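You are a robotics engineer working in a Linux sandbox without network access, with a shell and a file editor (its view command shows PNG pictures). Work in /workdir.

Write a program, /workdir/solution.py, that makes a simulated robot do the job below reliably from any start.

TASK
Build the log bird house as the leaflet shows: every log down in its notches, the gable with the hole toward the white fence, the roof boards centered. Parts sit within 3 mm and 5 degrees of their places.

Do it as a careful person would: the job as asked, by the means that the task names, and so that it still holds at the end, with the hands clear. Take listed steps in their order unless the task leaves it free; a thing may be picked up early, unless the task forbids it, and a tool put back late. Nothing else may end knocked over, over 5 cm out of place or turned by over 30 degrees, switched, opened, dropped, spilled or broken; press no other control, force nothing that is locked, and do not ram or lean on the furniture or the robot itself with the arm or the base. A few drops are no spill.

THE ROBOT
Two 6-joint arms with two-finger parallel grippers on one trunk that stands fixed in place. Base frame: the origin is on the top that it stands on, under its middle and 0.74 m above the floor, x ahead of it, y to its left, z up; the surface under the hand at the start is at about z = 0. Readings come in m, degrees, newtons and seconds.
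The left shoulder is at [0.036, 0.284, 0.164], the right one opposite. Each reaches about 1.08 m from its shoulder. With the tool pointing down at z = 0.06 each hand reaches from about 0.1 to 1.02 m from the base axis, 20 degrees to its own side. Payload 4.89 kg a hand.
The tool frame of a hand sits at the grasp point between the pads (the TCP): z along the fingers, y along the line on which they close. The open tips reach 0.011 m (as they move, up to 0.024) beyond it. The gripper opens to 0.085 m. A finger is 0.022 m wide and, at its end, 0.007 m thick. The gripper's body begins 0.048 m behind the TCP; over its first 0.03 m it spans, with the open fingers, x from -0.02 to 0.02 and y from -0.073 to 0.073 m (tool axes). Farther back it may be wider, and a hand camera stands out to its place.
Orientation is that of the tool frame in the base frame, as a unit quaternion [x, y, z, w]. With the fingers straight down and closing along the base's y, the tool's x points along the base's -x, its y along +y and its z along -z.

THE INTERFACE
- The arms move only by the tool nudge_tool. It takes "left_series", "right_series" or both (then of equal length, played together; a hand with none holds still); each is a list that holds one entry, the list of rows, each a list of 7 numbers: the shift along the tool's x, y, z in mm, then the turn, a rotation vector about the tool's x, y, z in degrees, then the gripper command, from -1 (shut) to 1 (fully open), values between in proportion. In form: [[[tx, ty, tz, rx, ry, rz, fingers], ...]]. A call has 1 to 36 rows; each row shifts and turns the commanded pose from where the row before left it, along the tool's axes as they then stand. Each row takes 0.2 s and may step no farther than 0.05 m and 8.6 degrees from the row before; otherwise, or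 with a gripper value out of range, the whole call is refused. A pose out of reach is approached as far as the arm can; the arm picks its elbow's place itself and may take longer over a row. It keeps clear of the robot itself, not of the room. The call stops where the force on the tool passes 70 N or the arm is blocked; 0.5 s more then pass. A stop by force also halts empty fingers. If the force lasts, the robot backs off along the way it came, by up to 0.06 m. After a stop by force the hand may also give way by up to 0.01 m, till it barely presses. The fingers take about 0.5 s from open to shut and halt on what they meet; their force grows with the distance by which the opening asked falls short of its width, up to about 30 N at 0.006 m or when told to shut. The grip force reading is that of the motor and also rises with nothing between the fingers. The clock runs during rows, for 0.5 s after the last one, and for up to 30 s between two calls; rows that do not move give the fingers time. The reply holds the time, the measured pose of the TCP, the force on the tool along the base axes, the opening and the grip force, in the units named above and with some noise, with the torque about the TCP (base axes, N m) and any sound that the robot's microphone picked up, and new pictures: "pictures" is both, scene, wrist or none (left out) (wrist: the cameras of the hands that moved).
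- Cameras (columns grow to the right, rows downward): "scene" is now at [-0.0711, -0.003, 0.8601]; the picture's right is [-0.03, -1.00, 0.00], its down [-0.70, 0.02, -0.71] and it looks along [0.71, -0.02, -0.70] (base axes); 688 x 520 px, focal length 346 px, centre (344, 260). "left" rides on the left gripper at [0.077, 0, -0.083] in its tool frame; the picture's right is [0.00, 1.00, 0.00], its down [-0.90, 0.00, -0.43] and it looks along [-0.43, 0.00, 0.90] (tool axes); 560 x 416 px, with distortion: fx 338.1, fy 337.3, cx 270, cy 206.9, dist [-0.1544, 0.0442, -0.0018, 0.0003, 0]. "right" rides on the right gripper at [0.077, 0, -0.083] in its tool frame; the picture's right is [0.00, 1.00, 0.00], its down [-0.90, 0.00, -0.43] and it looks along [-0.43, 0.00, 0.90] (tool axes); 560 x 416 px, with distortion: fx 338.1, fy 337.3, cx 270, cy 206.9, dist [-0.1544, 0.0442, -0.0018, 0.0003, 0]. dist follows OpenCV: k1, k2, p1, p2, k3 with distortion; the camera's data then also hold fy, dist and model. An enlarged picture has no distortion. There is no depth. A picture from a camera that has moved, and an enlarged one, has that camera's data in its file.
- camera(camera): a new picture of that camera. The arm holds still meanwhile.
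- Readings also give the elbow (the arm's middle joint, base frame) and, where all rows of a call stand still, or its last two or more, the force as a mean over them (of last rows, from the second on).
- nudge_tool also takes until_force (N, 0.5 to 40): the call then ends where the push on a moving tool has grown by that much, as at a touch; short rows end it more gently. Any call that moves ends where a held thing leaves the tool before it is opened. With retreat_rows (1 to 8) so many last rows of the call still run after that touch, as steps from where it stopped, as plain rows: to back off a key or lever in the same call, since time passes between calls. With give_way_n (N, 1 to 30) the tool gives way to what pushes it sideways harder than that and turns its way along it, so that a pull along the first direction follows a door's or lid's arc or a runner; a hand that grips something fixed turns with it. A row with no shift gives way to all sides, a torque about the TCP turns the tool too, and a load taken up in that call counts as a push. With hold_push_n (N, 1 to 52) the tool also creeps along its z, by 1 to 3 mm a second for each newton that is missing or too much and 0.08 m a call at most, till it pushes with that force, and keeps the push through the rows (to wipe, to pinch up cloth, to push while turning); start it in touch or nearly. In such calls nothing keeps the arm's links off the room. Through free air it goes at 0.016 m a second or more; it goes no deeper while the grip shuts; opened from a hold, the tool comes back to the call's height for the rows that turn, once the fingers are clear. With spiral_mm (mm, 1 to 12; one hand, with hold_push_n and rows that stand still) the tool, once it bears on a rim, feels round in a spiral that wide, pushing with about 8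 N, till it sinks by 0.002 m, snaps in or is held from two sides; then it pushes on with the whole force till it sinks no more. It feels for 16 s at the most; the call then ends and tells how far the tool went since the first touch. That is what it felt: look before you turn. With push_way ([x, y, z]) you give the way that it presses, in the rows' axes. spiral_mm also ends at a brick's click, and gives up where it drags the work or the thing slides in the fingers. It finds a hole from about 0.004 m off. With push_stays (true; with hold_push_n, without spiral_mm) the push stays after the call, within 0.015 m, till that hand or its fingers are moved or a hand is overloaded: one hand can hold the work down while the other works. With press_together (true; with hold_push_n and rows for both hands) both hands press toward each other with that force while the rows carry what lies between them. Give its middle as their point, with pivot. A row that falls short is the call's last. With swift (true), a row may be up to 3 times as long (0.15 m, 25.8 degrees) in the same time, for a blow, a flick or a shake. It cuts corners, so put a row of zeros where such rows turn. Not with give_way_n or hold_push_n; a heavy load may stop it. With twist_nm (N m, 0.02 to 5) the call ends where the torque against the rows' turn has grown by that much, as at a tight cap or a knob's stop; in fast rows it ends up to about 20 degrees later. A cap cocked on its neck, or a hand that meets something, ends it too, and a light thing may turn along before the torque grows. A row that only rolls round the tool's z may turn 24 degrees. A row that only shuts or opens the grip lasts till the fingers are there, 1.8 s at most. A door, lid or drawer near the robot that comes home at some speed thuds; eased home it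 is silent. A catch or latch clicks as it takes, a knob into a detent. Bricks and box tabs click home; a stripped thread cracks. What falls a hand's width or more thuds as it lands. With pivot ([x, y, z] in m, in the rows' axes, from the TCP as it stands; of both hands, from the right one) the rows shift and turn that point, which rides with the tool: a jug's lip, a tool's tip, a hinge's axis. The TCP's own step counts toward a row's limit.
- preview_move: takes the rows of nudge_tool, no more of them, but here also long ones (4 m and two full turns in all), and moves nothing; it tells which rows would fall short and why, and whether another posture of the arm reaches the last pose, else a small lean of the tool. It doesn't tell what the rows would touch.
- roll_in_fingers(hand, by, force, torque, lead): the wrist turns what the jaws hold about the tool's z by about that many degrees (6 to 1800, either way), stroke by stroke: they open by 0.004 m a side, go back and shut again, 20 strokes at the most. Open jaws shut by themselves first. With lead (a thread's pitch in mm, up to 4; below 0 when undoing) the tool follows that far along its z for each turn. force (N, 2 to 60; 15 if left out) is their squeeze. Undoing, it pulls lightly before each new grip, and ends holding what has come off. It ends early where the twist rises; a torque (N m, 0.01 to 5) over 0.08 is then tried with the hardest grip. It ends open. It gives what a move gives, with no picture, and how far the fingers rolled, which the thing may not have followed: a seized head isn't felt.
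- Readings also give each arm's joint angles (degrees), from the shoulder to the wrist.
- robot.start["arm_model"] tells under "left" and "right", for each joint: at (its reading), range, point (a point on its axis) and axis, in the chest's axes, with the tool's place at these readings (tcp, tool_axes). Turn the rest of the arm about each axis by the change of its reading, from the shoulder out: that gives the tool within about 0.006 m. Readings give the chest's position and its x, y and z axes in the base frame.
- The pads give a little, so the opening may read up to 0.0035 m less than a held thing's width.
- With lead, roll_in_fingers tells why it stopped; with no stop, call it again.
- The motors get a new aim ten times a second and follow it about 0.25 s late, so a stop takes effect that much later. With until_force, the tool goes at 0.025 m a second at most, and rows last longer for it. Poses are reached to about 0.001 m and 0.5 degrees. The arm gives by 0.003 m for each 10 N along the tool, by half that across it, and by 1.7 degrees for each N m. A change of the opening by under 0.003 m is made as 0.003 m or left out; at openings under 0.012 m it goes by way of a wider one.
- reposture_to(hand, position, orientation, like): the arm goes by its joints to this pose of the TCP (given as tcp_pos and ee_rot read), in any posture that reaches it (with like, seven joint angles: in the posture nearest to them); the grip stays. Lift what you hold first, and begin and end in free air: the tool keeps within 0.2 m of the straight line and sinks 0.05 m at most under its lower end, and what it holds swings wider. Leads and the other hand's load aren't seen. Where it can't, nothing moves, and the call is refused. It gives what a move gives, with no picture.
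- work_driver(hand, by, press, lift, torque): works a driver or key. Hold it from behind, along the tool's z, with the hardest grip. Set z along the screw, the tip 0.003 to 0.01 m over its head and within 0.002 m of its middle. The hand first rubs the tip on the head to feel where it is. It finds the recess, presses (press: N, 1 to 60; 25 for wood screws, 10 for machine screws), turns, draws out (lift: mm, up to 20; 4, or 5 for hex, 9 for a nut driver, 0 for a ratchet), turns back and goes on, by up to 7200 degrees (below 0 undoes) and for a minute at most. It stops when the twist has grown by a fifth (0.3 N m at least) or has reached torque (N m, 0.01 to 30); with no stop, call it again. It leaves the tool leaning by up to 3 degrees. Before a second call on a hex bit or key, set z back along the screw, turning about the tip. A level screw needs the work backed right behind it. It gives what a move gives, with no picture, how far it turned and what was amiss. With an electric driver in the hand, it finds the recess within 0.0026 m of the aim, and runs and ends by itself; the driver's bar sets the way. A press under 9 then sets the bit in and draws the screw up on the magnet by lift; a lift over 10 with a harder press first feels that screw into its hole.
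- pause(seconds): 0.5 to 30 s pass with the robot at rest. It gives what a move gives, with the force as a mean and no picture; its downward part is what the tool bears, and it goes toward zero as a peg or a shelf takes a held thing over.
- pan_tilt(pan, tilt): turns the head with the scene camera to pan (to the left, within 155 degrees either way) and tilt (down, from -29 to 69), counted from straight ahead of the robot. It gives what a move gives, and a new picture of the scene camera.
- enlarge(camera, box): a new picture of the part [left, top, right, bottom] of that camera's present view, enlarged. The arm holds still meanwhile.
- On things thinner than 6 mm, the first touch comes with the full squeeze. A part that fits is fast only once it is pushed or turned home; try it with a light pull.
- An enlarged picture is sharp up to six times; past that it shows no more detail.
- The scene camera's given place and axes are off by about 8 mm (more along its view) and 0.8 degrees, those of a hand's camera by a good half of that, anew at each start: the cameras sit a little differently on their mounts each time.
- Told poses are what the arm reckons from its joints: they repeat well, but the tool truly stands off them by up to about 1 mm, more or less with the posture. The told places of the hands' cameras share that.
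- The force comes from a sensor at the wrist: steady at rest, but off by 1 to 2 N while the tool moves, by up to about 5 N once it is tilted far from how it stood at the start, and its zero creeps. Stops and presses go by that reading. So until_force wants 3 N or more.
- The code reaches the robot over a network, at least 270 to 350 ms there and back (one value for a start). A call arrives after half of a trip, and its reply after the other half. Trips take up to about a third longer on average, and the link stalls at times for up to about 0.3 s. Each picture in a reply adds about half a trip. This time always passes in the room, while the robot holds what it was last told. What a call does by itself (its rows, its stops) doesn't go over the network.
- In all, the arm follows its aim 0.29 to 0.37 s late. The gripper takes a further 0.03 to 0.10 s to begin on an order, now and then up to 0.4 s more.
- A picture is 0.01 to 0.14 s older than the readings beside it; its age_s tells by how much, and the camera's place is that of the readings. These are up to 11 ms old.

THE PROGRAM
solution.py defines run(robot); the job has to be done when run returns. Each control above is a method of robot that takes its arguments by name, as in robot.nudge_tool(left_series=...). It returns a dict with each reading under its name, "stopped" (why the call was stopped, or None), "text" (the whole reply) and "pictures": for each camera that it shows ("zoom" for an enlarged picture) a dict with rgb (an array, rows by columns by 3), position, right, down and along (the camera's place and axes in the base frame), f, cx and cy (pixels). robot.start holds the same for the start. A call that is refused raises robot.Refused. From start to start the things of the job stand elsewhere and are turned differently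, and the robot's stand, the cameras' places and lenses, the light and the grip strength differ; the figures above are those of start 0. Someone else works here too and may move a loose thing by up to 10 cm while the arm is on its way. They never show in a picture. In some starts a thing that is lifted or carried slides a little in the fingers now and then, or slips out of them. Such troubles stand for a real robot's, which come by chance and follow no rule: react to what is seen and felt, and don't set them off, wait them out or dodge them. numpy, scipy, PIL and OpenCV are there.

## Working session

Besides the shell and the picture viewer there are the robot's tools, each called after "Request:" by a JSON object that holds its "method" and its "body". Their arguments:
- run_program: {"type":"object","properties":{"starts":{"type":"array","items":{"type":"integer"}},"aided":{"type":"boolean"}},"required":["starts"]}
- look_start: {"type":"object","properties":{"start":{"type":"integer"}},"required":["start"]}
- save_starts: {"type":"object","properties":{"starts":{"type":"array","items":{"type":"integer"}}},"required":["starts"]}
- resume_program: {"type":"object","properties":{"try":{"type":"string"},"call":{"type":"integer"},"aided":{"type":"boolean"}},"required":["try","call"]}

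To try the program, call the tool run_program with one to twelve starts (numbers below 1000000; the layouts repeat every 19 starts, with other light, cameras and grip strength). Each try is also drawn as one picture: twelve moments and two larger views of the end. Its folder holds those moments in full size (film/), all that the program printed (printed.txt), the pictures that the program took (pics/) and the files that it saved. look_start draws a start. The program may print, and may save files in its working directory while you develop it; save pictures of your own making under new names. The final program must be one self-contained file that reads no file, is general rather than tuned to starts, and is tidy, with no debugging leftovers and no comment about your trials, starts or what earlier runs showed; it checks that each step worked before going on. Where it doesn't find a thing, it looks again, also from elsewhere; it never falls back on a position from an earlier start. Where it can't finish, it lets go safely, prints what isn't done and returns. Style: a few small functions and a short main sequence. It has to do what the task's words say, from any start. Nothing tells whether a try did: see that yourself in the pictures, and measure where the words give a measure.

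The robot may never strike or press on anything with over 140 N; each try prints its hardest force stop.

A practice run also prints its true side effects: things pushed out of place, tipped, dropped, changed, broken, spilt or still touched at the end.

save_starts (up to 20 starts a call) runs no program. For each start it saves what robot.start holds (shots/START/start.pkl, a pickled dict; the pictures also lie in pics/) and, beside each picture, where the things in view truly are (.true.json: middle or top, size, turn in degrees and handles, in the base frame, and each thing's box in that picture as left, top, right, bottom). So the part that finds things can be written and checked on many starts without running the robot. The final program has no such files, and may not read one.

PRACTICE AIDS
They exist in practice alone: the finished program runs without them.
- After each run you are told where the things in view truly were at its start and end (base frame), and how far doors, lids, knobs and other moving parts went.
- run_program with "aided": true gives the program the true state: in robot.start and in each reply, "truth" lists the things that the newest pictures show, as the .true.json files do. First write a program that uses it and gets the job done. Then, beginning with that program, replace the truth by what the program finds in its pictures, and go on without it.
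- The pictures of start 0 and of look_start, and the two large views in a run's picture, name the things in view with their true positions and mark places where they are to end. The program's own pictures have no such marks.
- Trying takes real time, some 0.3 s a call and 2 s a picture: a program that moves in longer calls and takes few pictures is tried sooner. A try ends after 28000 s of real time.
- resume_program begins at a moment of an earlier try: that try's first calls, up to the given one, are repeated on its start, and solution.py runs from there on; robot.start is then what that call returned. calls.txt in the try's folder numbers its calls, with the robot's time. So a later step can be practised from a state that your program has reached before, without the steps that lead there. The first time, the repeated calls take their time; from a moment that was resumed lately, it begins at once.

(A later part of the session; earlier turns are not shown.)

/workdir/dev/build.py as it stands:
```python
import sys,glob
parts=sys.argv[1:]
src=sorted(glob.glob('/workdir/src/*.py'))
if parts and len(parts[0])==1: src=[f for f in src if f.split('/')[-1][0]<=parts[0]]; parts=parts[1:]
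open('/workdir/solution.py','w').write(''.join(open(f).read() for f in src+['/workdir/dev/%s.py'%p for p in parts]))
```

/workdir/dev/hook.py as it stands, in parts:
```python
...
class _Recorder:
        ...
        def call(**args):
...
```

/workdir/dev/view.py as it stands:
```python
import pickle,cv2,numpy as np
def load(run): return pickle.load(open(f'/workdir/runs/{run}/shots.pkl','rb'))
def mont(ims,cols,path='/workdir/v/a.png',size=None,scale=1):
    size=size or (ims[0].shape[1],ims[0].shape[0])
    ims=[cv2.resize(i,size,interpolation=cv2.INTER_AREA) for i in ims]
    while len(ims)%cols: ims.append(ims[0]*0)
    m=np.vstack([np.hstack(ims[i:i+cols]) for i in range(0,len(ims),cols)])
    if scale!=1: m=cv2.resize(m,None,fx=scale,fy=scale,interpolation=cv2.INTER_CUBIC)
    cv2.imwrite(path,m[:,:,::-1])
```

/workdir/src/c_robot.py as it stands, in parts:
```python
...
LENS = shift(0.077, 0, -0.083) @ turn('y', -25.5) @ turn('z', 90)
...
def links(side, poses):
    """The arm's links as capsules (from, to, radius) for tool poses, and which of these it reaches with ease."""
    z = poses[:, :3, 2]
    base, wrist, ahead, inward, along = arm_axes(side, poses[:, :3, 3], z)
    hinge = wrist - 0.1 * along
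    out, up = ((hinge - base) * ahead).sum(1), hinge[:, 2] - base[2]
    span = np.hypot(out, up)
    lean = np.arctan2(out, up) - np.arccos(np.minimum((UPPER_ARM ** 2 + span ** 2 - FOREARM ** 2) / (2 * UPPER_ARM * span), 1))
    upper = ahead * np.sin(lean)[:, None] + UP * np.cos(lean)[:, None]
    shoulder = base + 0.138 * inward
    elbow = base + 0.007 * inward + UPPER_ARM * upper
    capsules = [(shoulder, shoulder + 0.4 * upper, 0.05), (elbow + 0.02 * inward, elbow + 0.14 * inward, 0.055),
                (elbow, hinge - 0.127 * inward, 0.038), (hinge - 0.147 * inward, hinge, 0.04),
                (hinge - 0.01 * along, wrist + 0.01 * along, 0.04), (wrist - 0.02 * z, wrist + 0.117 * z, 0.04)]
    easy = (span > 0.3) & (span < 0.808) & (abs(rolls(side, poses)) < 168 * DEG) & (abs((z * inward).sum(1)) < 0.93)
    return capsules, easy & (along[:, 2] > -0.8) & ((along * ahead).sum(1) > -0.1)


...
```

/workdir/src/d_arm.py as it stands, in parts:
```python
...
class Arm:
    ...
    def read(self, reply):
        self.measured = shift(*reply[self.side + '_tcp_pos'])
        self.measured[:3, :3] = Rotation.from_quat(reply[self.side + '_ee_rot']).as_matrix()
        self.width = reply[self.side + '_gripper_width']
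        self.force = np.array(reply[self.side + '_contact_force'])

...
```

Request:
{"method": "run_program", "body": {"starts": [0,1,2,3,4,5,6,7,8,9,10,11]}}

```text
start 0: the program ran to its end; ended at 53 s after 32 calls; force stops 0; side effects: none; picture: runs/007_start0/film.png
truly, at the start (base frame, m): bird house floor middle [0.824, 0.031, 0.022], turned 93.0 degrees; short log middle [0.71, -0.106, 0.011], turned 174.0 degrees; short log middle [0.721, -0.192, 0.011], turned -159.0 degrees; short log middle [0.738, -0.331, 0.011], turned 7.0 degrees; short log middle [0.719, -0.272, 0.011], turned 171.0 degrees; short log middle [0.685, -0.479, 0.011], turned 5.0 degrees; short log middle [0.687, -0.407, 0.011], turned 159.0 degrees; long log middle [0.907, -0.117, 0.011], turned 178.0 degrees; long log middle [0.926, -0.173, 0.011], turned 173.0 degrees; long log middle [0.919, -0.219, 0.011], turned -180.0 degrees; long log middle [0.918, -0.266, 0.011], turned -179.0 degrees; long log middle [0.921, -0.469, 0.011], turned -152.0 degrees; long log middle [0.929, -0.344, 0.011], turned 25.0 degrees; long log middle [0.835, 0.163, 0.011], turned -176.0 degrees; entrance gable middle [0.73, 0.285, 0.03], turned 102.0 degrees; plain gable middle [0.654, 0.206, 0.03], turned 79.0 degrees
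truly, at the end (base frame, m): bird house floor middle [0.824, 0.031, 0.022], turned 93.0 degrees; short log middle [0.71, -0.106, 0.011], turned 174.0 degrees; short log middle [0.721, -0.192, 0.011], turned -159.0 degrees; short log middle [0.738, -0.331, 0.011], turned 7.0 degrees; short log middle [0.719, -0.272, 0.011], turned 171.0 degrees; short log middle [0.685, -0.479, 0.011], turned 5.0 degrees; short log middle [0.687, -0.407, 0.011], turned 159.0 degrees; long log middle [0.907, -0.117, 0.011], turned 178.0 degrees; long log middle [0.926, -0.173, 0.011], turned 173.0 degrees; long log middle [0.919, -0.219, 0.011], turned -180.0 degrees; long log middle [0.918, -0.266, 0.011], turned -179.0 degrees; long log middle [0.921, -0.469, 0.011], turned -152.0 degrees; long log middle [0.929, -0.344, 0.011], turned 25.0 degrees; long log middle [0.835, 0.163, 0.011], turned -176.0 degrees; entrance gable middle [0.73, 0.285, 0.03], turned 102.0 degrees; plain gable middle [0.654, 0.206, 0.03], turned 79.0 degrees
  [call 1 t=3.5] the left upper arm leant on something, up to 16 N
left 1 [ 0.1   0.03 -0.09 -0.02 -0.01 -0.  ]
left 1 [ 0.1   0.   -0.   -0.    0.01  0.  ]
left 4 [ 0.1  -0.14  0.02 -0.   -0.02 -0.  ]
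left 4 [ 0. -0.  0. -0. -0.  0.]
right 1 [-0.2   0.09  0.03 -0.01  0.01  0.  ]
right 1 [-0.   -0.06 -0.13 -0.01 -0.    0.01]
right 4 [-0.2  -0.   -0.    0.01  0.01  0.01]
right 4 [ 0.   -0.    0.    0.   -0.01 -0.  ]

start 1: the program ran to its end; ended at 55 s after 32 calls; force stops 0; side effects: none; picture: runs/007_start1/film.png
truly, at the start (base frame, m): bird house floor middle [0.877, 0.027, 0.022], turned 87.0 degrees; short log middle [0.663, -0.102, 0.011], turned 175.0 degrees; short log middle [0.697, -0.175, 0.011], turned 169.0 degrees; short log middle [0.676, -0.377, 0.011], turned 7.0 degrees; short log middle [0.714, -0.273, 0.011], turned 180.0 degrees; short log middle [0.69, -0.229, 0.011], turned 1.0 degrees; short log middle [0.641, -0.486, 0.011], turned -7.0 degrees; long log middle [0.933, -0.106, 0.011], turned 178.0 degrees; long log middle [0.917, -0.155, 0.011], turned 176.0 degrees; long log middle [0.907, -0.222, 0.011], turned -179.0 degrees; long log middle [0.798, -0.317, 0.011], turned -179.0 degrees; long log middle [0.93, -0.479, 0.011], turned 152.0 degrees; long log middle [0.887, -0.364, 0.011], turned -174.0 degrees; long log middle [0.835, 0.167, 0.011], turned -171.0 degrees; entrance gable middle [0.613, 0.112, 0.03], turned -87.0 degrees; plain gable middle [0.675, 0.25, 0.03], turned -97.0 degrees
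truly, at the end (base frame, m): bird house floor middle [0.877, 0.027, 0.022], turned 87.0 degrees; short log middle [0.663, -0.102, 0.011], turned 175.0 degrees; short log middle [0.697, -0.175, 0.011], turned 169.0 degrees; short log middle [0.676, -0.377, 0.011], turned 7.0 degrees; short log middle [0.714, -0.273, 0.011], turned 180.0 degrees; short log middle [0.69, -0.229, 0.011], turned 1.0 degrees; short log middle [0.641, -0.486, 0.011], turned -7.0 degrees; long log middle [0.933, -0.106, 0.011], turned 178.0 degrees; long log middle [0.917, -0.155, 0.011], turned 176.0 degrees; long log middle [0.907, -0.222, 0.011], turned -179.0 degrees; long log middle [0.798, -0.317, 0.011], turned -179.0 degrees; long log middle [0.93, -0.479, 0.011], turned 152.0 degrees; long log middle [0.887, -0.364, 0.011], turned -174.0 degrees; long log middle [0.835, 0.167, 0.011], turned -171.0 degrees; entrance gable middle [0.613, 0.112, 0.03], turned -87.0 degrees; plain gable middle [0.675, 0.25, 0.03], turned -97.0 degrees
  [call 1 t=3.9] the left upper arm leant on something, up to 5 N
left 1 [ 0.2   0.04 -0.09 -0.02 -0.01 -0.01]
left 1 [ 0.   -0.13  0.06 -0.    0.    0.  ]
left 4 [ 0.1  -0.08 -0.06  0.   -0.02 -0.01]
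left 4 [-0. -0.  0.  0.  0.  0.]
right 1 [-0.2   0.04 -0.09 -0.01  0.01  0.01]
right 1 [ 0.    0.   -0.    0.   -0.   -0.01]
right 4 [-0.1  -0.08 -0.06  0.01  0.01 -0.01]
right 4 [-0.1 -0.   0.  -0.   0.   0. ]

start 2: the program ran to its end; ended at 50 s after 32 calls; force stops 0; side effects: none; picture: runs/007_start2/film.png
truly, at the start (base frame, m): bird house floor middle [0.839, 0.034, 0.022], turned -95.0 degrees; short log middle [0.719, -0.097, 0.011], turned -175.0 degrees; short log middle [0.711, -0.176, 0.011], turned -178.0 degrees; short log middle [0.652, -0.255, 0.011], turned 159.0 degrees; short log middle [0.649, 0.013, 0.011], turned 76.0 degrees; short log middle [0.643, -0.34, 0.011], turned -174.0 degrees; short log middle [0.621, -0.459, 0.011], turned -153.0 degrees; long log middle [0.919, -0.108, 0.011], turned 177.0 degrees; long log middle [0.913, -0.177, 0.011], turned 179.0 degrees; long log middle [0.899, -0.238, 0.011], turned 173.0 degrees; long log middle [0.868, -0.465, 0.011], turned -177.0 degrees; long log middle [0.921, -0.313, 0.011], turned -173.0 degrees; long log middle [0.931, -0.368, 0.011], turned 179.0 degrees; long log middle [0.905, 0.162, 0.011], turned -179.0 degrees; entrance gable middle [0.738, 0.444, 0.03], turned 70.0 degrees; plain gable middle [0.679, 0.192, 0.03], turned 85.0 degrees
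truly, at the end (base frame, m): bird house floor middle [0.839, 0.034, 0.022], turned -95.0 degrees; short log middle [0.719, -0.097, 0.011], turned -175.0 degrees; short log middle [0.711, -0.176, 0.011], turned -178.0 degrees; short log middle [0.652, -0.255, 0.011], turned 159.0 degrees; short log middle [0.649, 0.013, 0.011], turned 76.0 degrees; short log middle [0.643, -0.34, 0.011], turned -174.0 degrees; short log middle [0.621, -0.459, 0.011], turned -153.0 degrees; long log middle [0.919, -0.108, 0.011], turned 177.0 degrees; long log middle [0.913, -0.177, 0.011], turned 179.0 degrees; long log middle [0.899, -0.238, 0.011], turned 173.0 degrees; long log middle [0.868, -0.465, 0.011], turned -177.0 degrees; long log middle [0.921, -0.313, 0.011], turned -173.0 degrees; long log middle [0.931, -0.368, 0.011], turned 179.0 degrees; long log middle [0.905, 0.162, 0.011], turned -179.0 degrees; entrance gable middle [0.738, 0.444, 0.03], turned 70.0 degrees; plain gable middle [0.679, 0.192, 0.03], turned 85.0 degrees
  [call 1 t=3.2] the left upper arm leant on something, up to 8 N
left 1 [ 0.   -0.09 -0.03  0.01 -0.01 -0.01]
left 1 [ 0.1   0.04 -0.09 -0.01  0.    0.  ]
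left 4 [ 0.2  -0.06  0.08 -0.   -0.01 -0.  ]
left 4 [-0. -0.  0. -0. -0.  0.]
right 1 [-0.1  -0.06 -0.13 -0.01  0.03  0.  ]
right 1 [ 0.  0.  0. -0. -0.  0.]
right 4 [-0.2  -0.08 -0.06  0.01  0.01  0.01]
right 4 [-0.   -0.    0.   -0.    0.   -0.01]

start 3: the program ran to its end; ended at 54 s after 32 calls; force stops 0; side effects: none; picture: runs/007_start3/film.png
truly, at the start (base frame, m): bird house floor middle [0.837, 0.049, 0.022], turned 92.0 degrees; short log middle [0.636, -0.12, 0.011], turned 62.0 degrees; short log middle [0.633, 0.042, 0.011], turned 50.0 degrees; short log middle [0.645, -0.233, 0.011], turned 178.0 degrees; short log middle [0.696, -0.284, 0.011], turned 175.0 degrees; short log middle [0.684, -0.354, 0.011], turned -5.0 degrees; short log middle [0.588, -0.427, 0.011], turned -23.0 degrees; long log middle [0.874, -0.126, 0.011], turned -2.0 degrees; long log middle [0.836, -0.17, 0.011], turned 179.0 degrees; long log middle [0.912, -0.226, 0.011], turned -178.0 degrees; long log middle [0.923, -0.281, 0.011], turned -176.0 degrees; long log middle [0.905, -0.33, 0.011], turned -180.0 degrees; long log middle [0.883, -0.448, 0.011], turned -123.0 degrees; long log middle [0.865, 0.289, 0.011], turned 6.0 degrees; entrance gable middle [0.609, 0.264, 0.03], turned 95.0 degrees; plain gable middle [0.681, 0.277, 0.03], turned 73.0 degrees
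truly, at the end (base frame, m): bird house floor middle [0.837, 0.049, 0.022], turned 92.0 degrees; short log middle [0.636, -0.12, 0.011], turned 62.0 degrees; short log middle [0.633, 0.042, 0.011], turned 50.0 degrees; short log middle [0.645, -0.233, 0.011], turned 178.0 degrees; short log middle [0.696, -0.284, 0.011], turned 175.0 degrees; short log middle [0.684, -0.354, 0.011], turned -5.0 degrees; short log middle [0.588, -0.427, 0.011], turned -23.0 degrees; long log middle [0.874, -0.126, 0.011], turned -2.0 degrees; long log middle [0.836, -0.17, 0.011], turned 179.0 degrees; long log middle [0.912, -0.226, 0.011], turned -178.0 degrees; long log middle [0.923, -0.281, 0.011], turned -176.0 degrees; long log middle [0.905, -0.33, 0.011], turned -180.0 degrees; long log middle [0.883, -0.448, 0.011], turned -123.0 degrees; long log middle [0.865, 0.289, 0.011], turned 6.0 degrees; entrance gable middle [0.609, 0.264, 0.03], turned 95.0 degrees; plain gable middle [0.681, 0.277, 0.03], turned 73.0 degrees
  [call 1 t=3.6] the left upper arm leant on something, up to 16 N
left 1 [ 0.1  -0.06 -0.13 -0.02 -0.01 -0.  ]
left 1 [ 0. -0.  0. -0. -0.  0.]
left 4 [ 0.1   0.06 -0.08  0.01  0.    0.01]
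left 4 [-0.   -0.06  0.08  0.   -0.   -0.  ]
right 1 [ 0.    0.    0.    0.01  0.01 -0.01]
right 1 [ 0.    0.    0.   -0.01 -0.    0.01]
right 4 [-0.1   0.    0.    0.    0.01 -0.  ]
right 4 [ 0.    0.    0.    0.   -0.   -0.01]

start 4: the program ran to its end; ended at 53 s after 32 calls; force stops 0; side effects: none; picture: runs/007_start4/film.png
truly, at the start (base frame, m): bird house floor middle [0.854, -0.03, 0.022], turned 89.0 degrees; short log middle [0.703, -0.153, 0.011], turned 180.0 degrees; short log middle [0.689, -0.2, 0.011], turned 175.0 degrees; short log middle [0.689, -0.262, 0.011], turned 0.0 degrees; short log middle [0.656, -0.333, 0.011], turned 6.0 degrees; short log middle [0.873, -0.554, 0.011], turned -166.0 degrees; short log middle [0.685, -0.533, 0.011], turned 99.0 degrees; long log middle [0.913, -0.168, 0.011], turned -178.0 degrees; long log middle [0.906, -0.223, 0.011], turned 178.0 degrees; long log middle [0.895, -0.272, 0.011], turned -174.0 degrees; long log middle [0.892, -0.327, 0.011], turned -175.0 degrees; long log middle [0.863, -0.386, 0.011], turned 177.0 degrees; long log middle [0.903, -0.467, 0.011], turned -171.0 degrees; long log middle [0.663, -0.025, 0.011], turned 118.0 degrees; entrance gable middle [0.769, 0.199, 0.03], turned 85.0 degrees; plain gable middle [0.688, 0.169, 0.03], turned -115.0 degrees
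truly, at the end (base frame, m): bird house floor middle [0.854, -0.03, 0.022], turned 89.0 degrees; short log middle [0.703, -0.153, 0.011], turned 180.0 degrees; short log middle [0.689, -0.2, 0.011], turned 175.0 degrees; short log middle [0.689, -0.262, 0.011], turned 0.0 degrees; short log middle [0.656, -0.333, 0.011], turned 6.0 degrees; short log middle [0.873, -0.554, 0.011], turned -166.0 degrees; short log middle [0.685, -0.533, 0.011], turned 99.0 degrees; long log middle [0.913, -0.168, 0.011], turned -178.0 degrees; long log middle [0.906, -0.223, 0.011], turned 178.0 degrees; long log middle [0.895, -0.272, 0.011], turned -174.0 degrees; long log middle [0.892, -0.327, 0.011], turned -175.0 degrees; long log middle [0.863, -0.386, 0.011], turned 177.0 degrees; long log middle [0.903, -0.467, 0.011], turned -171.0 degrees; long log middle [0.663, -0.025, 0.011], turned 118.0 degrees; entrance gable middle [0.769, 0.199, 0.03], turned 85.0 degrees; plain gable middle [0.688, 0.169, 0.03], turned -115.0 degrees
left 1 [ 0.1   0.04 -0.09 -0.02 -0.01 -0.  ]
left 1 [ 0.   -0.09 -0.04 -0.    0.    0.  ]
left 4 [ 0.1   0.    0.    0.   -0.02 -0.01]
left 4 [ 0.    0.    0.    0.01  0.   -0.  ]
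right 1 [-0.2  -0.   -0.   -0.01  0.01  0.01]
right 1 [ 0.   -0.   -0.    0.01 -0.   -0.  ]
right 4 [-0.1  -0.06  0.08 -0.01  0.02  0.01]
right 4 [-0.1 -0.   0.  -0.   0.  -0. ]

start 5: the program ran to its end; ended at 54 s after 32 calls; force stops 0; side effects: none; picture: runs/007_start5/film.png
truly, at the start (base frame, m): bird house floor middle [0.833, 0.03, 0.022], turned 90.0 degrees; short log middle [0.63, 0.196, 0.011], turned -79.0 degrees; short log middle [0.647, -0.04, 0.011], turned -57.0 degrees; short log middle [0.654, -0.198, 0.011], turned -115.0 degrees; short log middle [0.664, -0.478, 0.011], turned -174.0 degrees; short log middle [0.71, -0.337, 0.011], turned 177.0 degrees; short log middle [0.715, -0.38, 0.011], turned 179.0 degrees; long log middle [0.83, -0.171, 0.011], turned -178.0 degrees; long log middle [0.993, -0.065, 0.011], turned -102.0 degrees; long log middle [0.923, -0.227, 0.011], turned 178.0 degrees; long log middle [0.898, -0.3, 0.011], turned 178.0 degrees; long log middle [0.825, -0.48, 0.011], turned 131.0 degrees; long log middle [0.966, -0.445, 0.011], turned 65.0 degrees; long log middle [0.914, 0.17, 0.011], turned 177.0 degrees; entrance gable middle [0.757, 0.256, 0.03], turned 73.0 degrees; plain gable middle [0.693, 0.258, 0.03], turned 87.0 degrees
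truly, at the end (base frame, m): bird house floor middle [0.833, 0.03, 0.022], turned 90.0 degrees; short log middle [0.63, 0.196, 0.011], turned -79.0 degrees; short log middle [0.647, -0.04, 0.011], turned -57.0 degrees; short log middle [0.654, -0.198, 0.011], turned -115.0 degrees; short log middle [0.664, -0.478, 0.011], turned -174.0 degrees; short log middle [0.71, -0.337, 0.011], turned 177.0 degrees; short log middle [0.715, -0.38, 0.011], turned 179.0 degrees; long log middle [0.83, -0.171, 0.011], turned -178.0 degrees; long log middle [0.993, -0.065, 0.011], turned -102.0 degrees; long log middle [0.923, -0.227, 0.011], turned 178.0 degrees; long log middle [0.898, -0.3, 0.011], turned 178.0 degrees; long log middle [0.825, -0.48, 0.011], turned 131.0 degrees; long log middle [0.966, -0.445, 0.011], turned 65.0 degrees; long log middle [0.914, 0.17, 0.011], turned 177.0 degrees; entrance gable middle [0.757, 0.256, 0.03], turned 73.0 degrees; plain gable middle [0.693, 0.258, 0.03], turned 87.0 degrees
  [call 1 t=3.6] the left upper arm leant on something, up to 14 N
left 1 [ 0.2   0.03 -0.09 -0.02 -0.02 -0.01]
left 1 [ 0. -0. -0.  0.  0.  0.]
left 4 [ 0.    0.06 -0.08 -0.   -0.02  0.  ]
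left 4 [ 0.1  -0.06  0.08 -0.    0.    0.  ]
right 1 [-0.1   0.04 -0.09 -0.02  0.02  0.01]
right 1 [ 0.    0.    0.    0.01 -0.   -0.  ]
right 4 [-0.2  -0.    0.    0.    0.01  0.  ]
right 4 [ 0.   -0.06  0.08  0.    0.01  0.  ]

start 6: the program ran to its end; ended at 54 s after 32 calls; force stops 0; side effects: none; picture: runs/007_start6/film.png
truly, at the start (base frame, m): bird house floor middle [0.792, 0.009, 0.022], turned -88.0 degrees; short log middle [0.682, -0.116, 0.011], turned 176.0 degrees; short log middle [0.698, -0.179, 0.011], turned -180.0 degrees; short log middle [0.715, -0.232, 0.011], turned 179.0 degrees; short log middle [0.828, -0.28, 0.011], turned 7.0 degrees; short log middle [0.557, -0.238, 0.011], turned 98.0 degrees; short log middle [0.947, -0.508, 0.011], turned -140.0 degrees; long log middle [0.91, -0.118, 0.011], turned -179.0 degrees; long log middle [0.91, -0.168, 0.011], turned 179.0 degrees; long log middle [0.773, -0.425, 0.011], turned 101.0 degrees; long log middle [0.933, -0.215, 0.011], turned -5.0 degrees; long log middle [0.91, -0.327, 0.011], turned -179.0 degrees; long log middle [0.91, -0.38, 0.011], turned 179.0 degrees; long log middle [0.897, 0.16, 0.011], turned -168.0 degrees; entrance gable middle [0.608, 0.091, 0.03], turned -73.0 degrees; plain gable middle [0.659, 0.25, 0.03], turned 155.0 degrees
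truly, at the end (base frame, m): bird house floor middle [0.792, 0.009, 0.022], turned -88.0 degrees; short log middle [0.682, -0.116, 0.011], turned 176.0 degrees; short log middle [0.698, -0.179, 0.011], turned -180.0 degrees; short log middle [0.715, -0.232, 0.011], turned 179.0 degrees; short log middle [0.828, -0.28, 0.011], turned 7.0 degrees; short log middle [0.557, -0.238, 0.011], turned 98.0 degrees; short log middle [0.947, -0.508, 0.011], turned -140.0 degrees; long log middle [0.91, -0.118, 0.011], turned -179.0 degrees; long log middle [0.91, -0.168, 0.011], turned 179.0 degrees; long log middle [0.773, -0.425, 0.011], turned 101.0 degrees; long log middle [0.933, -0.215, 0.011], turned -5.0 degrees; long log middle [0.91, -0.327, 0.011], turned -179.0 degrees; long log middle [0.91, -0.38, 0.011], turned 179.0 degrees; long log middle [0.897, 0.16, 0.011], turned -168.0 degrees; entrance gable middle [0.608, 0.091, 0.03], turned -73.0 degrees; plain gable middle [0.659, 0.25, 0.03], turned 155.0 degrees
  [call 1 t=3.7] the left upper arm leant on something, up to 6 N
left 1 [ 0.2  -0.   -0.   -0.01 -0.01 -0.01]
left 1 [ 0.    0.    0.   -0.01  0.01  0.  ]
left 4 [ 0.1  -0.08 -0.06 -0.   -0.01 -0.01]
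left 4 [ 0.1  0.  -0.   0.  -0.   0. ]
right 1 [-0.1   0.04 -0.09 -0.01  0.    0.  ]
right 1 [ 0.1 -0.   0.   0.   0.   0. ]
right 4 [-0.1   0.    0.   -0.    0.01  0.  ]
right 4 [-0.    0.   -0.    0.   -0.   -0.01]

start 7: the program ran to its end; ended at 54 s after 32 calls; force stops 0; side effects: none; picture: runs/007_start7/film.png
truly, at the start (base frame, m): bird house floor middle [0.804, 0.044, 0.022], turned 90.0 degrees; short log middle [0.489, -0.241, 0.011], turned 22.0 degrees; short log middle [0.682, -0.142, 0.011], turned 160.0 degrees; short log middle [0.677, -0.245, 0.011], turned 163.0 degrees; short log middle [0.691, -0.502, 0.011], turned 29.0 degrees; short log middle [0.919, -0.507, 0.011], turned 153.0 degrees; short log middle [0.676, -0.35, 0.011], turned -145.0 degrees; long log middle [0.901, -0.086, 0.011], turned 177.0 degrees; long log middle [0.911, -0.149, 0.011], turned -174.0 degrees; long log middle [0.912, -0.215, 0.011], turned 175.0 degrees; long log middle [0.894, -0.279, 0.011], turned 175.0 degrees; long log middle [0.902, -0.335, 0.011], turned 177.0 degrees; long log middle [0.926, -0.389, 0.011], turned -171.0 degrees; long log middle [0.903, 0.169, 0.011], turned 177.0 degrees; entrance gable middle [0.707, 0.305, 0.03], turned -107.0 degrees; plain gable middle [0.616, 0.228, 0.03], turned -101.0 degrees
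truly, at the end (base frame, m): bird house floor middle [0.804, 0.044, 0.022], turned 90.0 degrees; short log middle [0.489, -0.241, 0.011], turned 22.0 degrees; short log middle [0.682, -0.142, 0.011], turned 160.0 degrees; short log middle [0.677, -0.245, 0.011], turned 163.0 degrees; short log middle [0.691, -0.502, 0.011], turned 29.0 degrees; short log middle [0.919, -0.507, 0.011], turned 153.0 degrees; short log middle [0.676, -0.35, 0.011], turned -145.0 degrees; long log middle [0.901, -0.086, 0.011], turned 177.0 degrees; long log middle [0.911, -0.149, 0.011], turned -174.0 degrees; long log middle [0.912, -0.215, 0.011], turned 175.0 degrees; long log middle [0.894, -0.279, 0.011], turned 175.0 degrees; long log middle [0.902, -0.335, 0.011], turned 177.0 degrees; long log middle [0.926, -0.389, 0.011], turned -171.0 degrees; long log middle [0.903, 0.169, 0.011], turned 177.0 degrees; entrance gable middle [0.707, 0.305, 0.03], turned -107.0 degrees; plain gable middle [0.616, 0.228, 0.03], turned -101.0 degrees
  [call 1 t=3.9] the left upper arm leant on something, up to 9 N
left 1 [ 0.2   0.04 -0.09 -0.03 -0.02 -0.  ]
left 1 [ 0.    0.04 -0.09  0.    0.    0.  ]
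left 4 [ 0.2   0.   -0.    0.   -0.01 -0.01]
left 4 [ 0.   -0.06  0.08  0.   -0.    0.  ]
right 1 [-0.1  -0.06 -0.13 -0.02  0.01  0.  ]
right 1 [ 0. -0.  0. -0. -0.  0.]
right 4 [-0.2  -0.08 -0.06 -0.    0.01  0.01]
right 4 [ 0.   -0.06  0.08  0.    0.    0.  ]

start 8: the program ran to its end; ended at 53 s after 32 calls; force stops 0; side effects: none; picture: runs/007_start8/film.png
truly, at the start (base frame, m): bird house floor middle [0.812, 0.097, 0.022], turned 97.0 degrees; short log middle [0.62, 0.096, 0.011], turned -74.0 degrees; short log middle [0.737, -0.041, 0.011], turned -179.0 degrees; short log middle [0.79, -0.122, 0.011], turned -172.0 degrees; short log middle [0.725, -0.199, 0.011], turned 174.0 degrees; short log middle [0.661, -0.296, 0.011], turned 164.0 degrees; short log middle [0.711, -0.421, 0.011], turned 77.0 degrees; long log middle [0.921, -0.049, 0.011], turned 169.0 degrees; long log middle [0.602, -0.143, 0.011], turned 84.0 degrees; long log middle [0.906, -0.18, 0.011], turned -180.0 degrees; long log middle [0.907, -0.237, 0.011], turned 180.0 degrees; long log middle [0.905, -0.294, 0.011], turned 180.0 degrees; long log middle [0.872, -0.37, 0.011], turned 26.0 degrees; long log middle [1.009, 0.13, 0.011], turned 90.0 degrees; entrance gable middle [0.729, 0.322, 0.03], turned -120.0 degrees; plain gable middle [0.705, 0.474, 0.03], turned 20.0 degrees
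truly, at the end (base frame, m): bird house floor middle [0.812, 0.097, 0.022], turned 97.0 degrees; short log middle [0.62, 0.096, 0.011], turned -74.0 degrees; short log middle [0.737, -0.041, 0.011], turned -179.0 degrees; short log middle [0.79, -0.122, 0.011], turned -172.0 degrees; short log middle [0.725, -0.199, 0.011], turned 174.0 degrees; short log middle [0.661, -0.296, 0.011], turned 164.0 degrees; short log middle [0.711, -0.421, 0.011], turned 77.0 degrees; long log middle [0.921, -0.049, 0.011], turned 169.0 degrees; long log middle [0.602, -0.143, 0.011], turned 84.0 degrees; long log middle [0.906, -0.18, 0.011], turned -180.0 degrees; long log middle [0.907, -0.237, 0.011], turned 180.0 degrees; long log middle [0.905, -0.294, 0.011], turned 180.0 degrees; long log middle [0.872, -0.37, 0.011], turned 26.0 degrees; long log middle [1.009, 0.13, 0.011], turned 90.0 degrees; entrance gable middle [0.729, 0.322, 0.03], turned -120.0 degrees; plain gable middle [0.705, 0.474, 0.03], turned 20.0 degrees
  [call 1 t=3.3] the left upper arm leant on something, up to 13 N
left 1 [ 0.2   0.04 -0.09 -0.01 -0.   -0.01]
left 1 [ 0.   -0.09 -0.03 -0.01  0.    0.01]
left 4 [ 0.1  -0.14  0.02  0.   -0.   -0.  ]
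left 4 [0. 0. 0. 0. 0. 0.]
right 1 [ 0.   -0.    0.   -0.01 -0.   -0.01]
right 1 [-0.    0.    0.    0.01  0.    0.  ]
right 4 [-0.2   0.    0.    0.    0.02  0.01]
right 4 [ 0. -0.  0. -0. -0. -0.]

start 9: the program ran to its end; ended at 55 s after 32 calls; force stops 0; side effects: none; picture: runs/007_start9/film.png
truly, at the start (base frame, m): bird house floor middle [0.87, -0.022, 0.022], turned 85.0 degrees; short log middle [0.674, -0.178, 0.011], turned -178.0 degrees; short log middle [0.732, -0.224, 0.011], turned -175.0 degrees; short log middle [0.694, -0.271, 0.011], turned 178.0 degrees; short log middle [0.496, -0.356, 0.011], turned 62.0 degrees; short log middle [0.636, -0.379, 0.011], turned -168.0 degrees; short log middle [0.813, -0.517, 0.011], turned -29.0 degrees; long log middle [0.896, -0.167, 0.011], turned -174.0 degrees; long log middle [0.916, -0.226, 0.011], turned 177.0 degrees; long log middle [0.917, -0.268, 0.011], turned 179.0 degrees; long log middle [0.848, -0.327, 0.011], turned 172.0 degrees; long log middle [0.91, -0.377, 0.011], turned -179.0 degrees; long log middle [0.929, -0.537, 0.011], turned -80.0 degrees; long log middle [0.826, 0.118, 0.011], turned 170.0 degrees; entrance gable middle [0.685, 0.017, 0.03], turned 72.0 degrees; plain gable middle [0.615, 0.165, 0.03], turned -91.0 degrees
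truly, at the end (base frame, m): bird house floor middle [0.87, -0.022, 0.022], turned 85.0 degrees; short log middle [0.674, -0.178, 0.011], turned -178.0 degrees; short log middle [0.732, -0.224, 0.011], turned -175.0 degrees; short log middle [0.694, -0.271, 0.011], turned 178.0 degrees; short log middle [0.496, -0.356, 0.011], turned 62.0 degrees; short log middle [0.636, -0.379, 0.011], turned -168.0 degrees; short log middle [0.813, -0.517, 0.011], turned -29.0 degrees; long log middle [0.896, -0.167, 0.011], turned -174.0 degrees; long log middle [0.916, -0.226, 0.011], turned 177.0 degrees; long log middle [0.917, -0.268, 0.011], turned 179.0 degrees; long log middle [0.848, -0.327, 0.011], turned 172.0 degrees; long log middle [0.91, -0.377, 0.011], turned -179.0 degrees; long log middle [0.929, -0.537, 0.011], turned -80.0 degrees; long log middle [0.826, 0.118, 0.011], turned 170.0 degrees; entrance gable middle [0.685, 0.017, 0.03], turned 72.0 degrees; plain gable middle [0.615, 0.165, 0.03], turned -91.0 degrees
left 1 [ 0.1   0.03 -0.09 -0.01 -0.   -0.01]
left 1 [-0.    0.    0.   -0.01  0.    0.  ]
left 4 [ 0.1  -0.   -0.    0.   -0.    0.01]
left 4 [ 0.   -0.    0.    0.    0.01  0.  ]
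right 1 [-0.1   0.04 -0.09 -0.01  0.01  0.01]
right 1 [ 0.   -0.09 -0.04  0.01 -0.   -0.01]
right 4 [-0.1   0.    0.    0.01  0.01 -0.01]
right 4 [ 0. -0.  0. -0. -0.  0.]

start 10: the program ran to its end; ended at 53 s after 32 calls; force stops 0; side effects: bell rack leaflet is still touched; picture: runs/007_start10/film.png
truly, at the start (base frame, m): bird house floor middle [0.718, -0.076, 0.022], turned 85.0 degrees; short log middle [0.728, -0.217, 0.011], turned 170.0 degrees; short log middle [0.702, -0.269, 0.011], turned 177.0 degrees; short log middle [0.715, -0.321, 0.011], turned 179.0 degrees; short log middle [0.718, -0.361, 0.011], turned 178.0 degrees; short log middle [0.598, -0.396, 0.011], turned -91.0 degrees; short log middle [0.654, -0.59, 0.011], turned 96.0 degrees; long log middle [0.996, -0.12, 0.011], turned -111.0 degrees; long log middle [0.903, -0.279, 0.011], turned 179.0 degrees; long log middle [0.907, -0.328, 0.011], turned -5.0 degrees; long log middle [0.918, -0.374, 0.011], turned -178.0 degrees; long log middle [0.865, -0.421, 0.011], turned 1.0 degrees; long log middle [0.843, -0.583, 0.011], turned -93.0 degrees; long log middle [0.897, -0.01, 0.011], turned -107.0 degrees; entrance gable middle [0.638, 0.14, 0.03], turned 120.0 degrees; plain gable middle [0.656, 0.299, 0.03], turned -142.0 degrees
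truly, at the end (base frame, m): bird house floor middle [0.718, -0.076, 0.022], turned 85.0 degrees; short log middle [0.728, -0.217, 0.011], turned 170.0 degrees; short log middle [0.702, -0.269, 0.011], turned 177.0 degrees; short log middle [0.715, -0.321, 0.011], turned 179.0 degrees; short log middle [0.718, -0.361, 0.011], turned 178.0 degrees; short log middle [0.598, -0.396, 0.011], turned -91.0 degrees; short log middle [0.654, -0.59, 0.011], turned 96.0 degrees; long log middle [0.996, -0.12, 0.011], turned -111.0 degrees; long log middle [0.903, -0.279, 0.011], turned 179.0 degrees; long log middle [0.907, -0.328, 0.011], turned -5.0 degrees; long log middle [0.918, -0.374, 0.011], turned -178.0 degrees; long log middle [0.865, -0.421, 0.011], turned 1.0 degrees; long log middle [0.843, -0.583, 0.011], turned -93.0 degrees; long log middle [0.897, -0.01, 0.011], turned -107.0 degrees; entrance gable middle [0.638, 0.14, 0.03], turned 120.0 degrees; plain gable middle [0.656, 0.299, 0.03], turned -142.0 degrees
  [call 2 t=6.6] the right upper arm leant on something, up to 14 N
left 1 [ 0.2   0.   -0.   -0.01 -0.   -0.01]
left 1 [ 0.    0.    0.   -0.    0.01  0.  ]
left 4 [ 0.2  -0.08 -0.06  0.   -0.01 -0.  ]
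left 4 [ 0. -0.  0.  0. -0. -0.]
right 1 [-0.2   0.04 -0.09 -0.01  0.02  0.  ]
right 1 [ 0.1  -0.    0.    0.   -0.01 -0.  ]
right 4 [-0.2  -0.08 -0.06  0.    0.01 -0.  ]
right 4 [-0.    0.    0.   -0.   -0.01 -0.  ]

start 11: the program ran to its end; ended at 54 s after 32 calls; force stops 0; side effects: none; picture: runs/007_start11/film.png
truly, at the start (base frame, m): bird house floor middle [0.827, -0.093, 0.022], turned 92.0 degrees; short log middle [0.688, -0.215, 0.011], turned -177.0 degrees; short log middle [0.732, -0.28, 0.011], turned -179.0 degrees; short log middle [0.645, -0.056, 0.011], turned 81.0 degrees; short log middle [0.651, -0.354, 0.011], turned 167.0 degrees; short log middle [0.774, -0.547, 0.011], turned -67.0 degrees; short log middle [0.572, -0.538, 0.011], turned 168.0 degrees; long log middle [0.929, -0.222, 0.011], turned -175.0 degrees; long log middle [0.925, -0.269, 0.011], turned 179.0 degrees; long log middle [0.879, -0.326, 0.011], turned 179.0 degrees; long log middle [0.911, -0.385, 0.011], turned -179.0 degrees; long log middle [0.91, -0.427, 0.011], turned -179.0 degrees; long log middle [0.919, -0.57, 0.011], turned -145.0 degrees; long log middle [0.907, 0.131, 0.011], turned 4.0 degrees; entrance gable middle [0.767, 0.171, 0.03], turned 89.0 degrees; plain gable middle [0.631, 0.127, 0.03], turned 122.0 degrees
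truly, at the end (base frame, m): bird house floor middle [0.827, -0.093, 0.022], turned 92.0 degrees; short log middle [0.688, -0.215, 0.011], turned -177.0 degrees; short log middle [0.732, -0.28, 0.011], turned -179.0 degrees; short log middle [0.645, -0.056, 0.011], turned 81.0 degrees; short log middle [0.651, -0.354, 0.011], turned 167.0 degrees; short log middle [0.774, -0.547, 0.011], turned -67.0 degrees; short log middle [0.572, -0.538, 0.011], turned 168.0 degrees; long log middle [0.929, -0.222, 0.011], turned -175.0 degrees; long log middle [0.925, -0.269, 0.011], turned 179.0 degrees; long log middle [0.879, -0.326, 0.011], turned 179.0 degrees; long log middle [0.911, -0.385, 0.011], turned -179.0 degrees; long log middle [0.91, -0.427, 0.011], turned -179.0 degrees; long log middle [0.919, -0.57, 0.011], turned -145.0 degrees; long log middle [0.907, 0.131, 0.011], turned 4.0 degrees; entrance gable middle [0.767, 0.171, 0.03], turned 89.0 degrees; plain gable middle [0.631, 0.127, 0.03], turned 122.0 degrees
  [call 2 t=7.6] the right upper arm leant on something, up to 15 N
left 1 [-0.    0.    0.   -0.01 -0.01  0.  ]
left 1 [ 0.    0.   -0.    0.01  0.    0.  ]
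left 4 [ 0.1  -0.   -0.    0.01 -0.02  0.  ]
left 4 [ 0.1 -0.  -0.   0.   0.   0. ]
right 1 [-0.2   0.04 -0.09 -0.02  0.02  0.  ]
right 1 [ 0.    0.    0.   -0.    0.   -0.01]
right 4 [-0.2  -0.    0.    0.    0.01 -0.  ]
right 4 [ 0.   -0.    0.   -0.   -0.01 -0.  ]
```

```bash
cd /workdir; ls runs/007_start10 runs/007_start10/film runs/007_start10/pics | head -70; cat > dev/rec.py <<'E'
import pickle,glob,cv2
def load_log(run):
    d=f'/workdir/runs/{run}'
    out=[]
    with open(d+'/log.pkl','rb') as f:
        while True:
            try: out.append(pickle.load(f))
            except EOFError: break
    files={}
    for p in sorted(glob.glob(d+'/pics/*.png'),key=lambda p:int(p.split('/')[-1].split('_')[0])):
        files.setdefault(p.split('_')[-1][:-4],[]).append(p)
    class Pic(dict):
        def __missing__(self,k):
            if k=='rgb': return cv2.imread(self['file'])[:,:,::-1].copy()
            raise KeyError(k)
    for name,args,r in out:
        for c in r['pictures']:
            r['pictures'][c]=Pic(r['pictures'][c]); r['pictures'][c]['file']=files[c].pop(0) if files.get(c) else None
    return out
E
python3 - <<'E'
import sys; sys.path.insert(0,'/workdir/dev')
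from rec import *
for n in (0,8,10,11):
    L=load_log(f'007_start{n}')
    for i in (1,2): print(n,L[i][2]['left_joint angles'],L[i][2]['right_joint angles'],L[i][2]['left_tcp_pos'],L[i][2]['right_tcp_pos'])
print(L[2][2]['text'])
E
```

```text
runs/007_start10:
calls.txt
film
film.png
log.pkl
pics
printed.txt
solution.py

runs/007_start10/film:
00_0s.png
01_7s.png
02_12s.png
03_17s.png
04_24s.png
05_29s.png
06_29s.png
07_35s.png
08_40s.png
09_47s.png
10_53s.png
11_53s.png

runs/007_start10/pics:
000_left.json
000_left.png
000_right.json
000_right.png
000_scene.json
000_scene.png
005_left.json
005_left.png
008_left.json
008_left.png
009_left.json
009_left.png
010_left.json
010_left.png
013_left.json
013_left.png
015_left.json
015_left.png
018_left.json
018_left.png
019_left.json
019_left.png
020_left.json
020_left.png
024_right.json
024_right.png
027_right.json
027_right.png
028_right.json
028_right.png
029_right.json
029_right.png
032_right.json
032_right.png
034_right.json
034_right.png
037_right.json
037_right.png
038_right.json
038_right.png
039_right.json
039_right.png
0 [-15.2, -8.9, 0.0, 87.5, 78.7, 89.9, -15.2] [0.4, 14.6, 0.0, 84.4, 99.0, 90.0, 0.3] [0.4996, 0.4, 0.4195] [0.6533, -0.2814, 0.2719]
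0 [-15.1, -8.9, 0.0, 87.5, 78.7, 90.0, -15.1] [-15.1, -8.8, 0.0, 87.4, 78.6, 90.0, -15.4] [0.4996, 0.3997, 0.4195] [0.4998, -0.4004, 0.4192]
8 [-15.1, -8.9, 0.0, 87.5, 78.7, 90.0, -15.2] [0.4, 14.6, 0.0, 84.4, 99.0, 89.9, 0.5] [0.4994, 0.4, 0.4194] [0.6533, -0.2816, 0.2715]
8 [-15.0, -8.9, 0.0, 87.5, 78.8, 90.0, -15.1] [-15.0, -8.8, 0.0, 87.5, 78.8, 90.2, -15.2] [0.4995, 0.3996, 0.4195] [0.4996, -0.4002, 0.4191]
10 [-15.1, -8.9, 0.0, 87.4, 78.6, 89.9, -15.1] [5.2, -18.7, 0.0, 104.4, 85.6, 90.0, 5.2] [0.4994, 0.3998, 0.4201] [0.4007, -0.2542, 0.3544]
10 [-15.0, -8.8, 0.0, 87.4, 78.6, 90.0, -15.0] [-15.1, -8.7, 0.0, 87.3, 78.4, 90.1, -15.0] [0.4998, 0.3996, 0.4198] [0.4996, -0.4007, 0.4199]
11 [-15.2, -8.7, 0.0, 87.2, 78.5, 89.8, -15.4] [9.3, -31.1, 0.0, 130.3, 99.2, 90.0, 9.3] [0.5002, 0.3998, 0.4199] [0.3018, -0.2444, 0.223]
11 [-15.1, -8.7, 0.0, 87.2, 78.5, 90.0, -15.3] [-15.3, -8.7, 0.0, 87.2, 78.5, 89.9, -15.3] [0.5004, 0.3995, 0.4199] [0.5004, -0.401, 0.42]
t: 7.6
left_tcp_pos: [0.5004, 0.3995, 0.4199]
left_ee_rot: [0.002, 1.0, -0.001, 0.0]
left_contact_force: [-0.7, -0.1, -0.2]
left_ft_torque: [0.03, -0.1, -0.01]
left_gripper_width: 0.0853
left_grip_force: 0.0
left_joint angles: [-15.1, -8.7, 0.0, 87.2, 78.5, 90.0, -15.3]
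left_elbow: [0.0, 0.3969, 0.584]
right_tcp_pos: [0.5004, -0.401, 0.42]
right_ee_rot: [0.0, 1.0, 0.001, 0.0]
right_contact_force: [-0.6, -0.6, 0.4]
right_ft_torque: [0.07, -0.09, 0.0]
right_gripper_width: 0.0853
right_grip_force: 0.0
right_joint angles: [-15.3, -8.7, 0.0, 87.2, 78.5, 89.9, -15.3]
right_elbow: [-0.0002, -0.3962, 0.5841]
right joints allow a turn about the tool's z of: [190.0, -160.0]
the right upper arm leant on something, up to 15 N
chest position: [0.0001, -0.0002, 0.1641]
chest axes: [[1.0, 0.0001, 0.0], [-0.0001, 1.0, 0.0], [0.0, 0.0, 1.0]]
head pan, tilt: [-11.5, 37.7]
```

View /workdir/runs/007_start10/film.png

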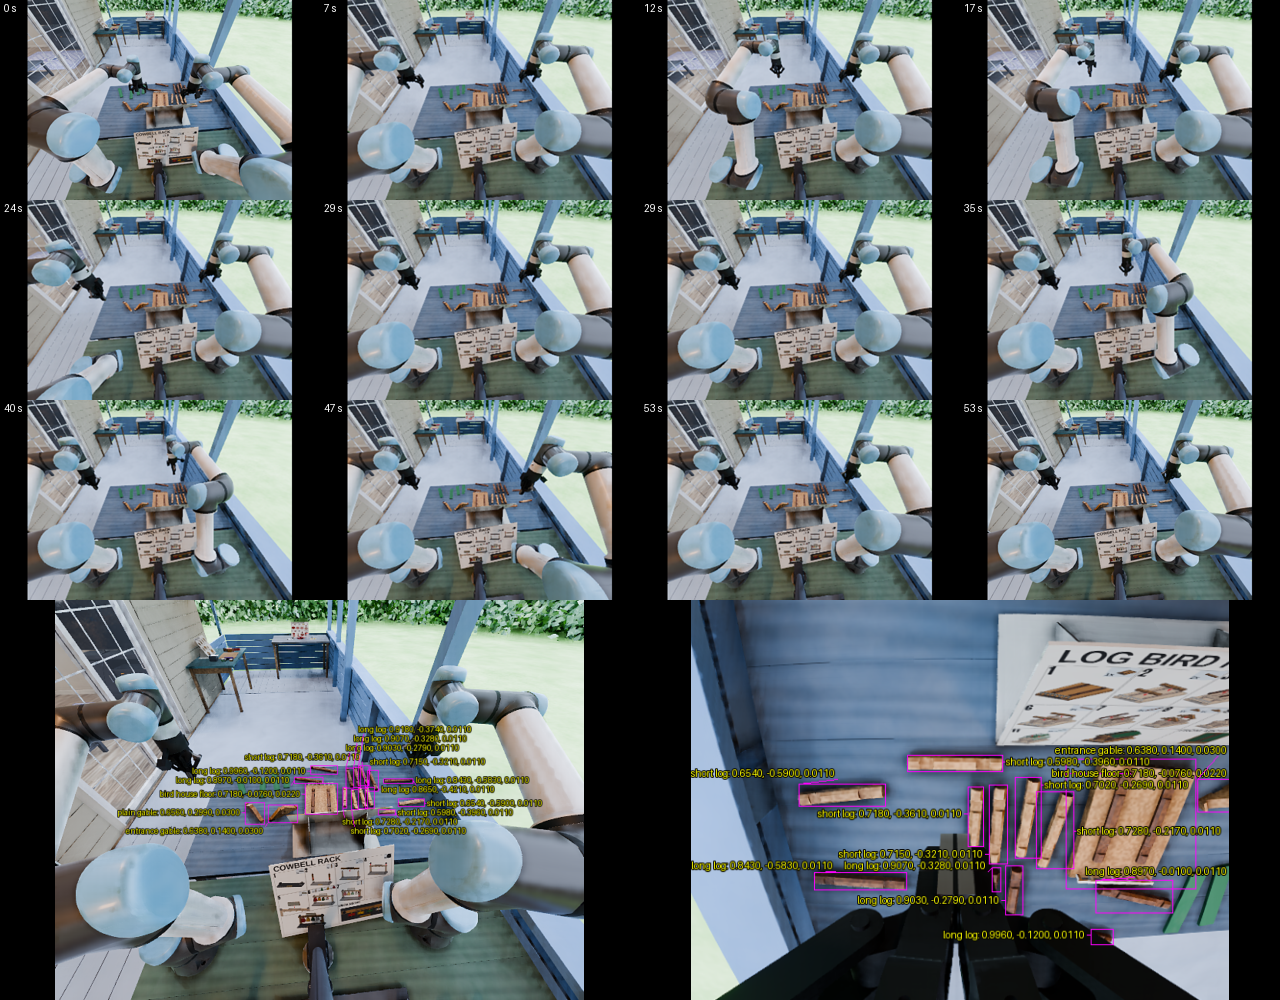

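```bash
cd /workdir
python3 - <<'E'
s=open('/workdir/src/c_robot.py').read()
s=s.replace('''    capsules = [(shoulder, shoulder + 0.4 * upper, 0.05), (elbow + 0.02 * inward, elbow + 0.14 * inward, 0.055),
                (elbow, hinge - 0.127 * inward, 0.038), (hinge - 0.147 * inward, hinge, 0.04),
                (hinge - 0.01 * along, wrist + 0.01 * along, 0.04), (wrist - 0.02 * z, wrist + 0.117 * z, 0.04)]''','''    capsules = [(shoulder, shoulder + 0.4 * upper, 0.05), (shoulder - 0.1 * inward, shoulder + 0.02 * inward, 0.06),
                (elbow + 0.02 * inward, elbow + 0.14 * inward, 0.055), (elbow, hinge - 0.127 * inward, 0.038),
                (hinge - 0.147 * inward, hinge, 0.04), (hinge - 0.01 * along, wrist + 0.01 * along, 0.04),
                (wrist - 0.02 * z, wrist + 0.117 * z, 0.04)]''')
open('/workdir/src/c_robot.py','w').write(s)
E
cat > /tmp/m.py <<'E'
import sys; sys.path.insert(0,'/workdir/dev')
from view import *; from rec import *
ims=[]
for n in (4,10):
    L=load_log(f'007_start{n}')
    P=[list(r['pictures'].values())[0] for name,a,r in L if name=='camera']
    ims+=[P[i]['rgb'] for i in (0,1,4,5,6,9,10,13,14,15)]
mont(ims,5,'/workdir/v/a.png',scale=0.65)
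E
python3 /tmp/m.py
```

```text
(no output)
```

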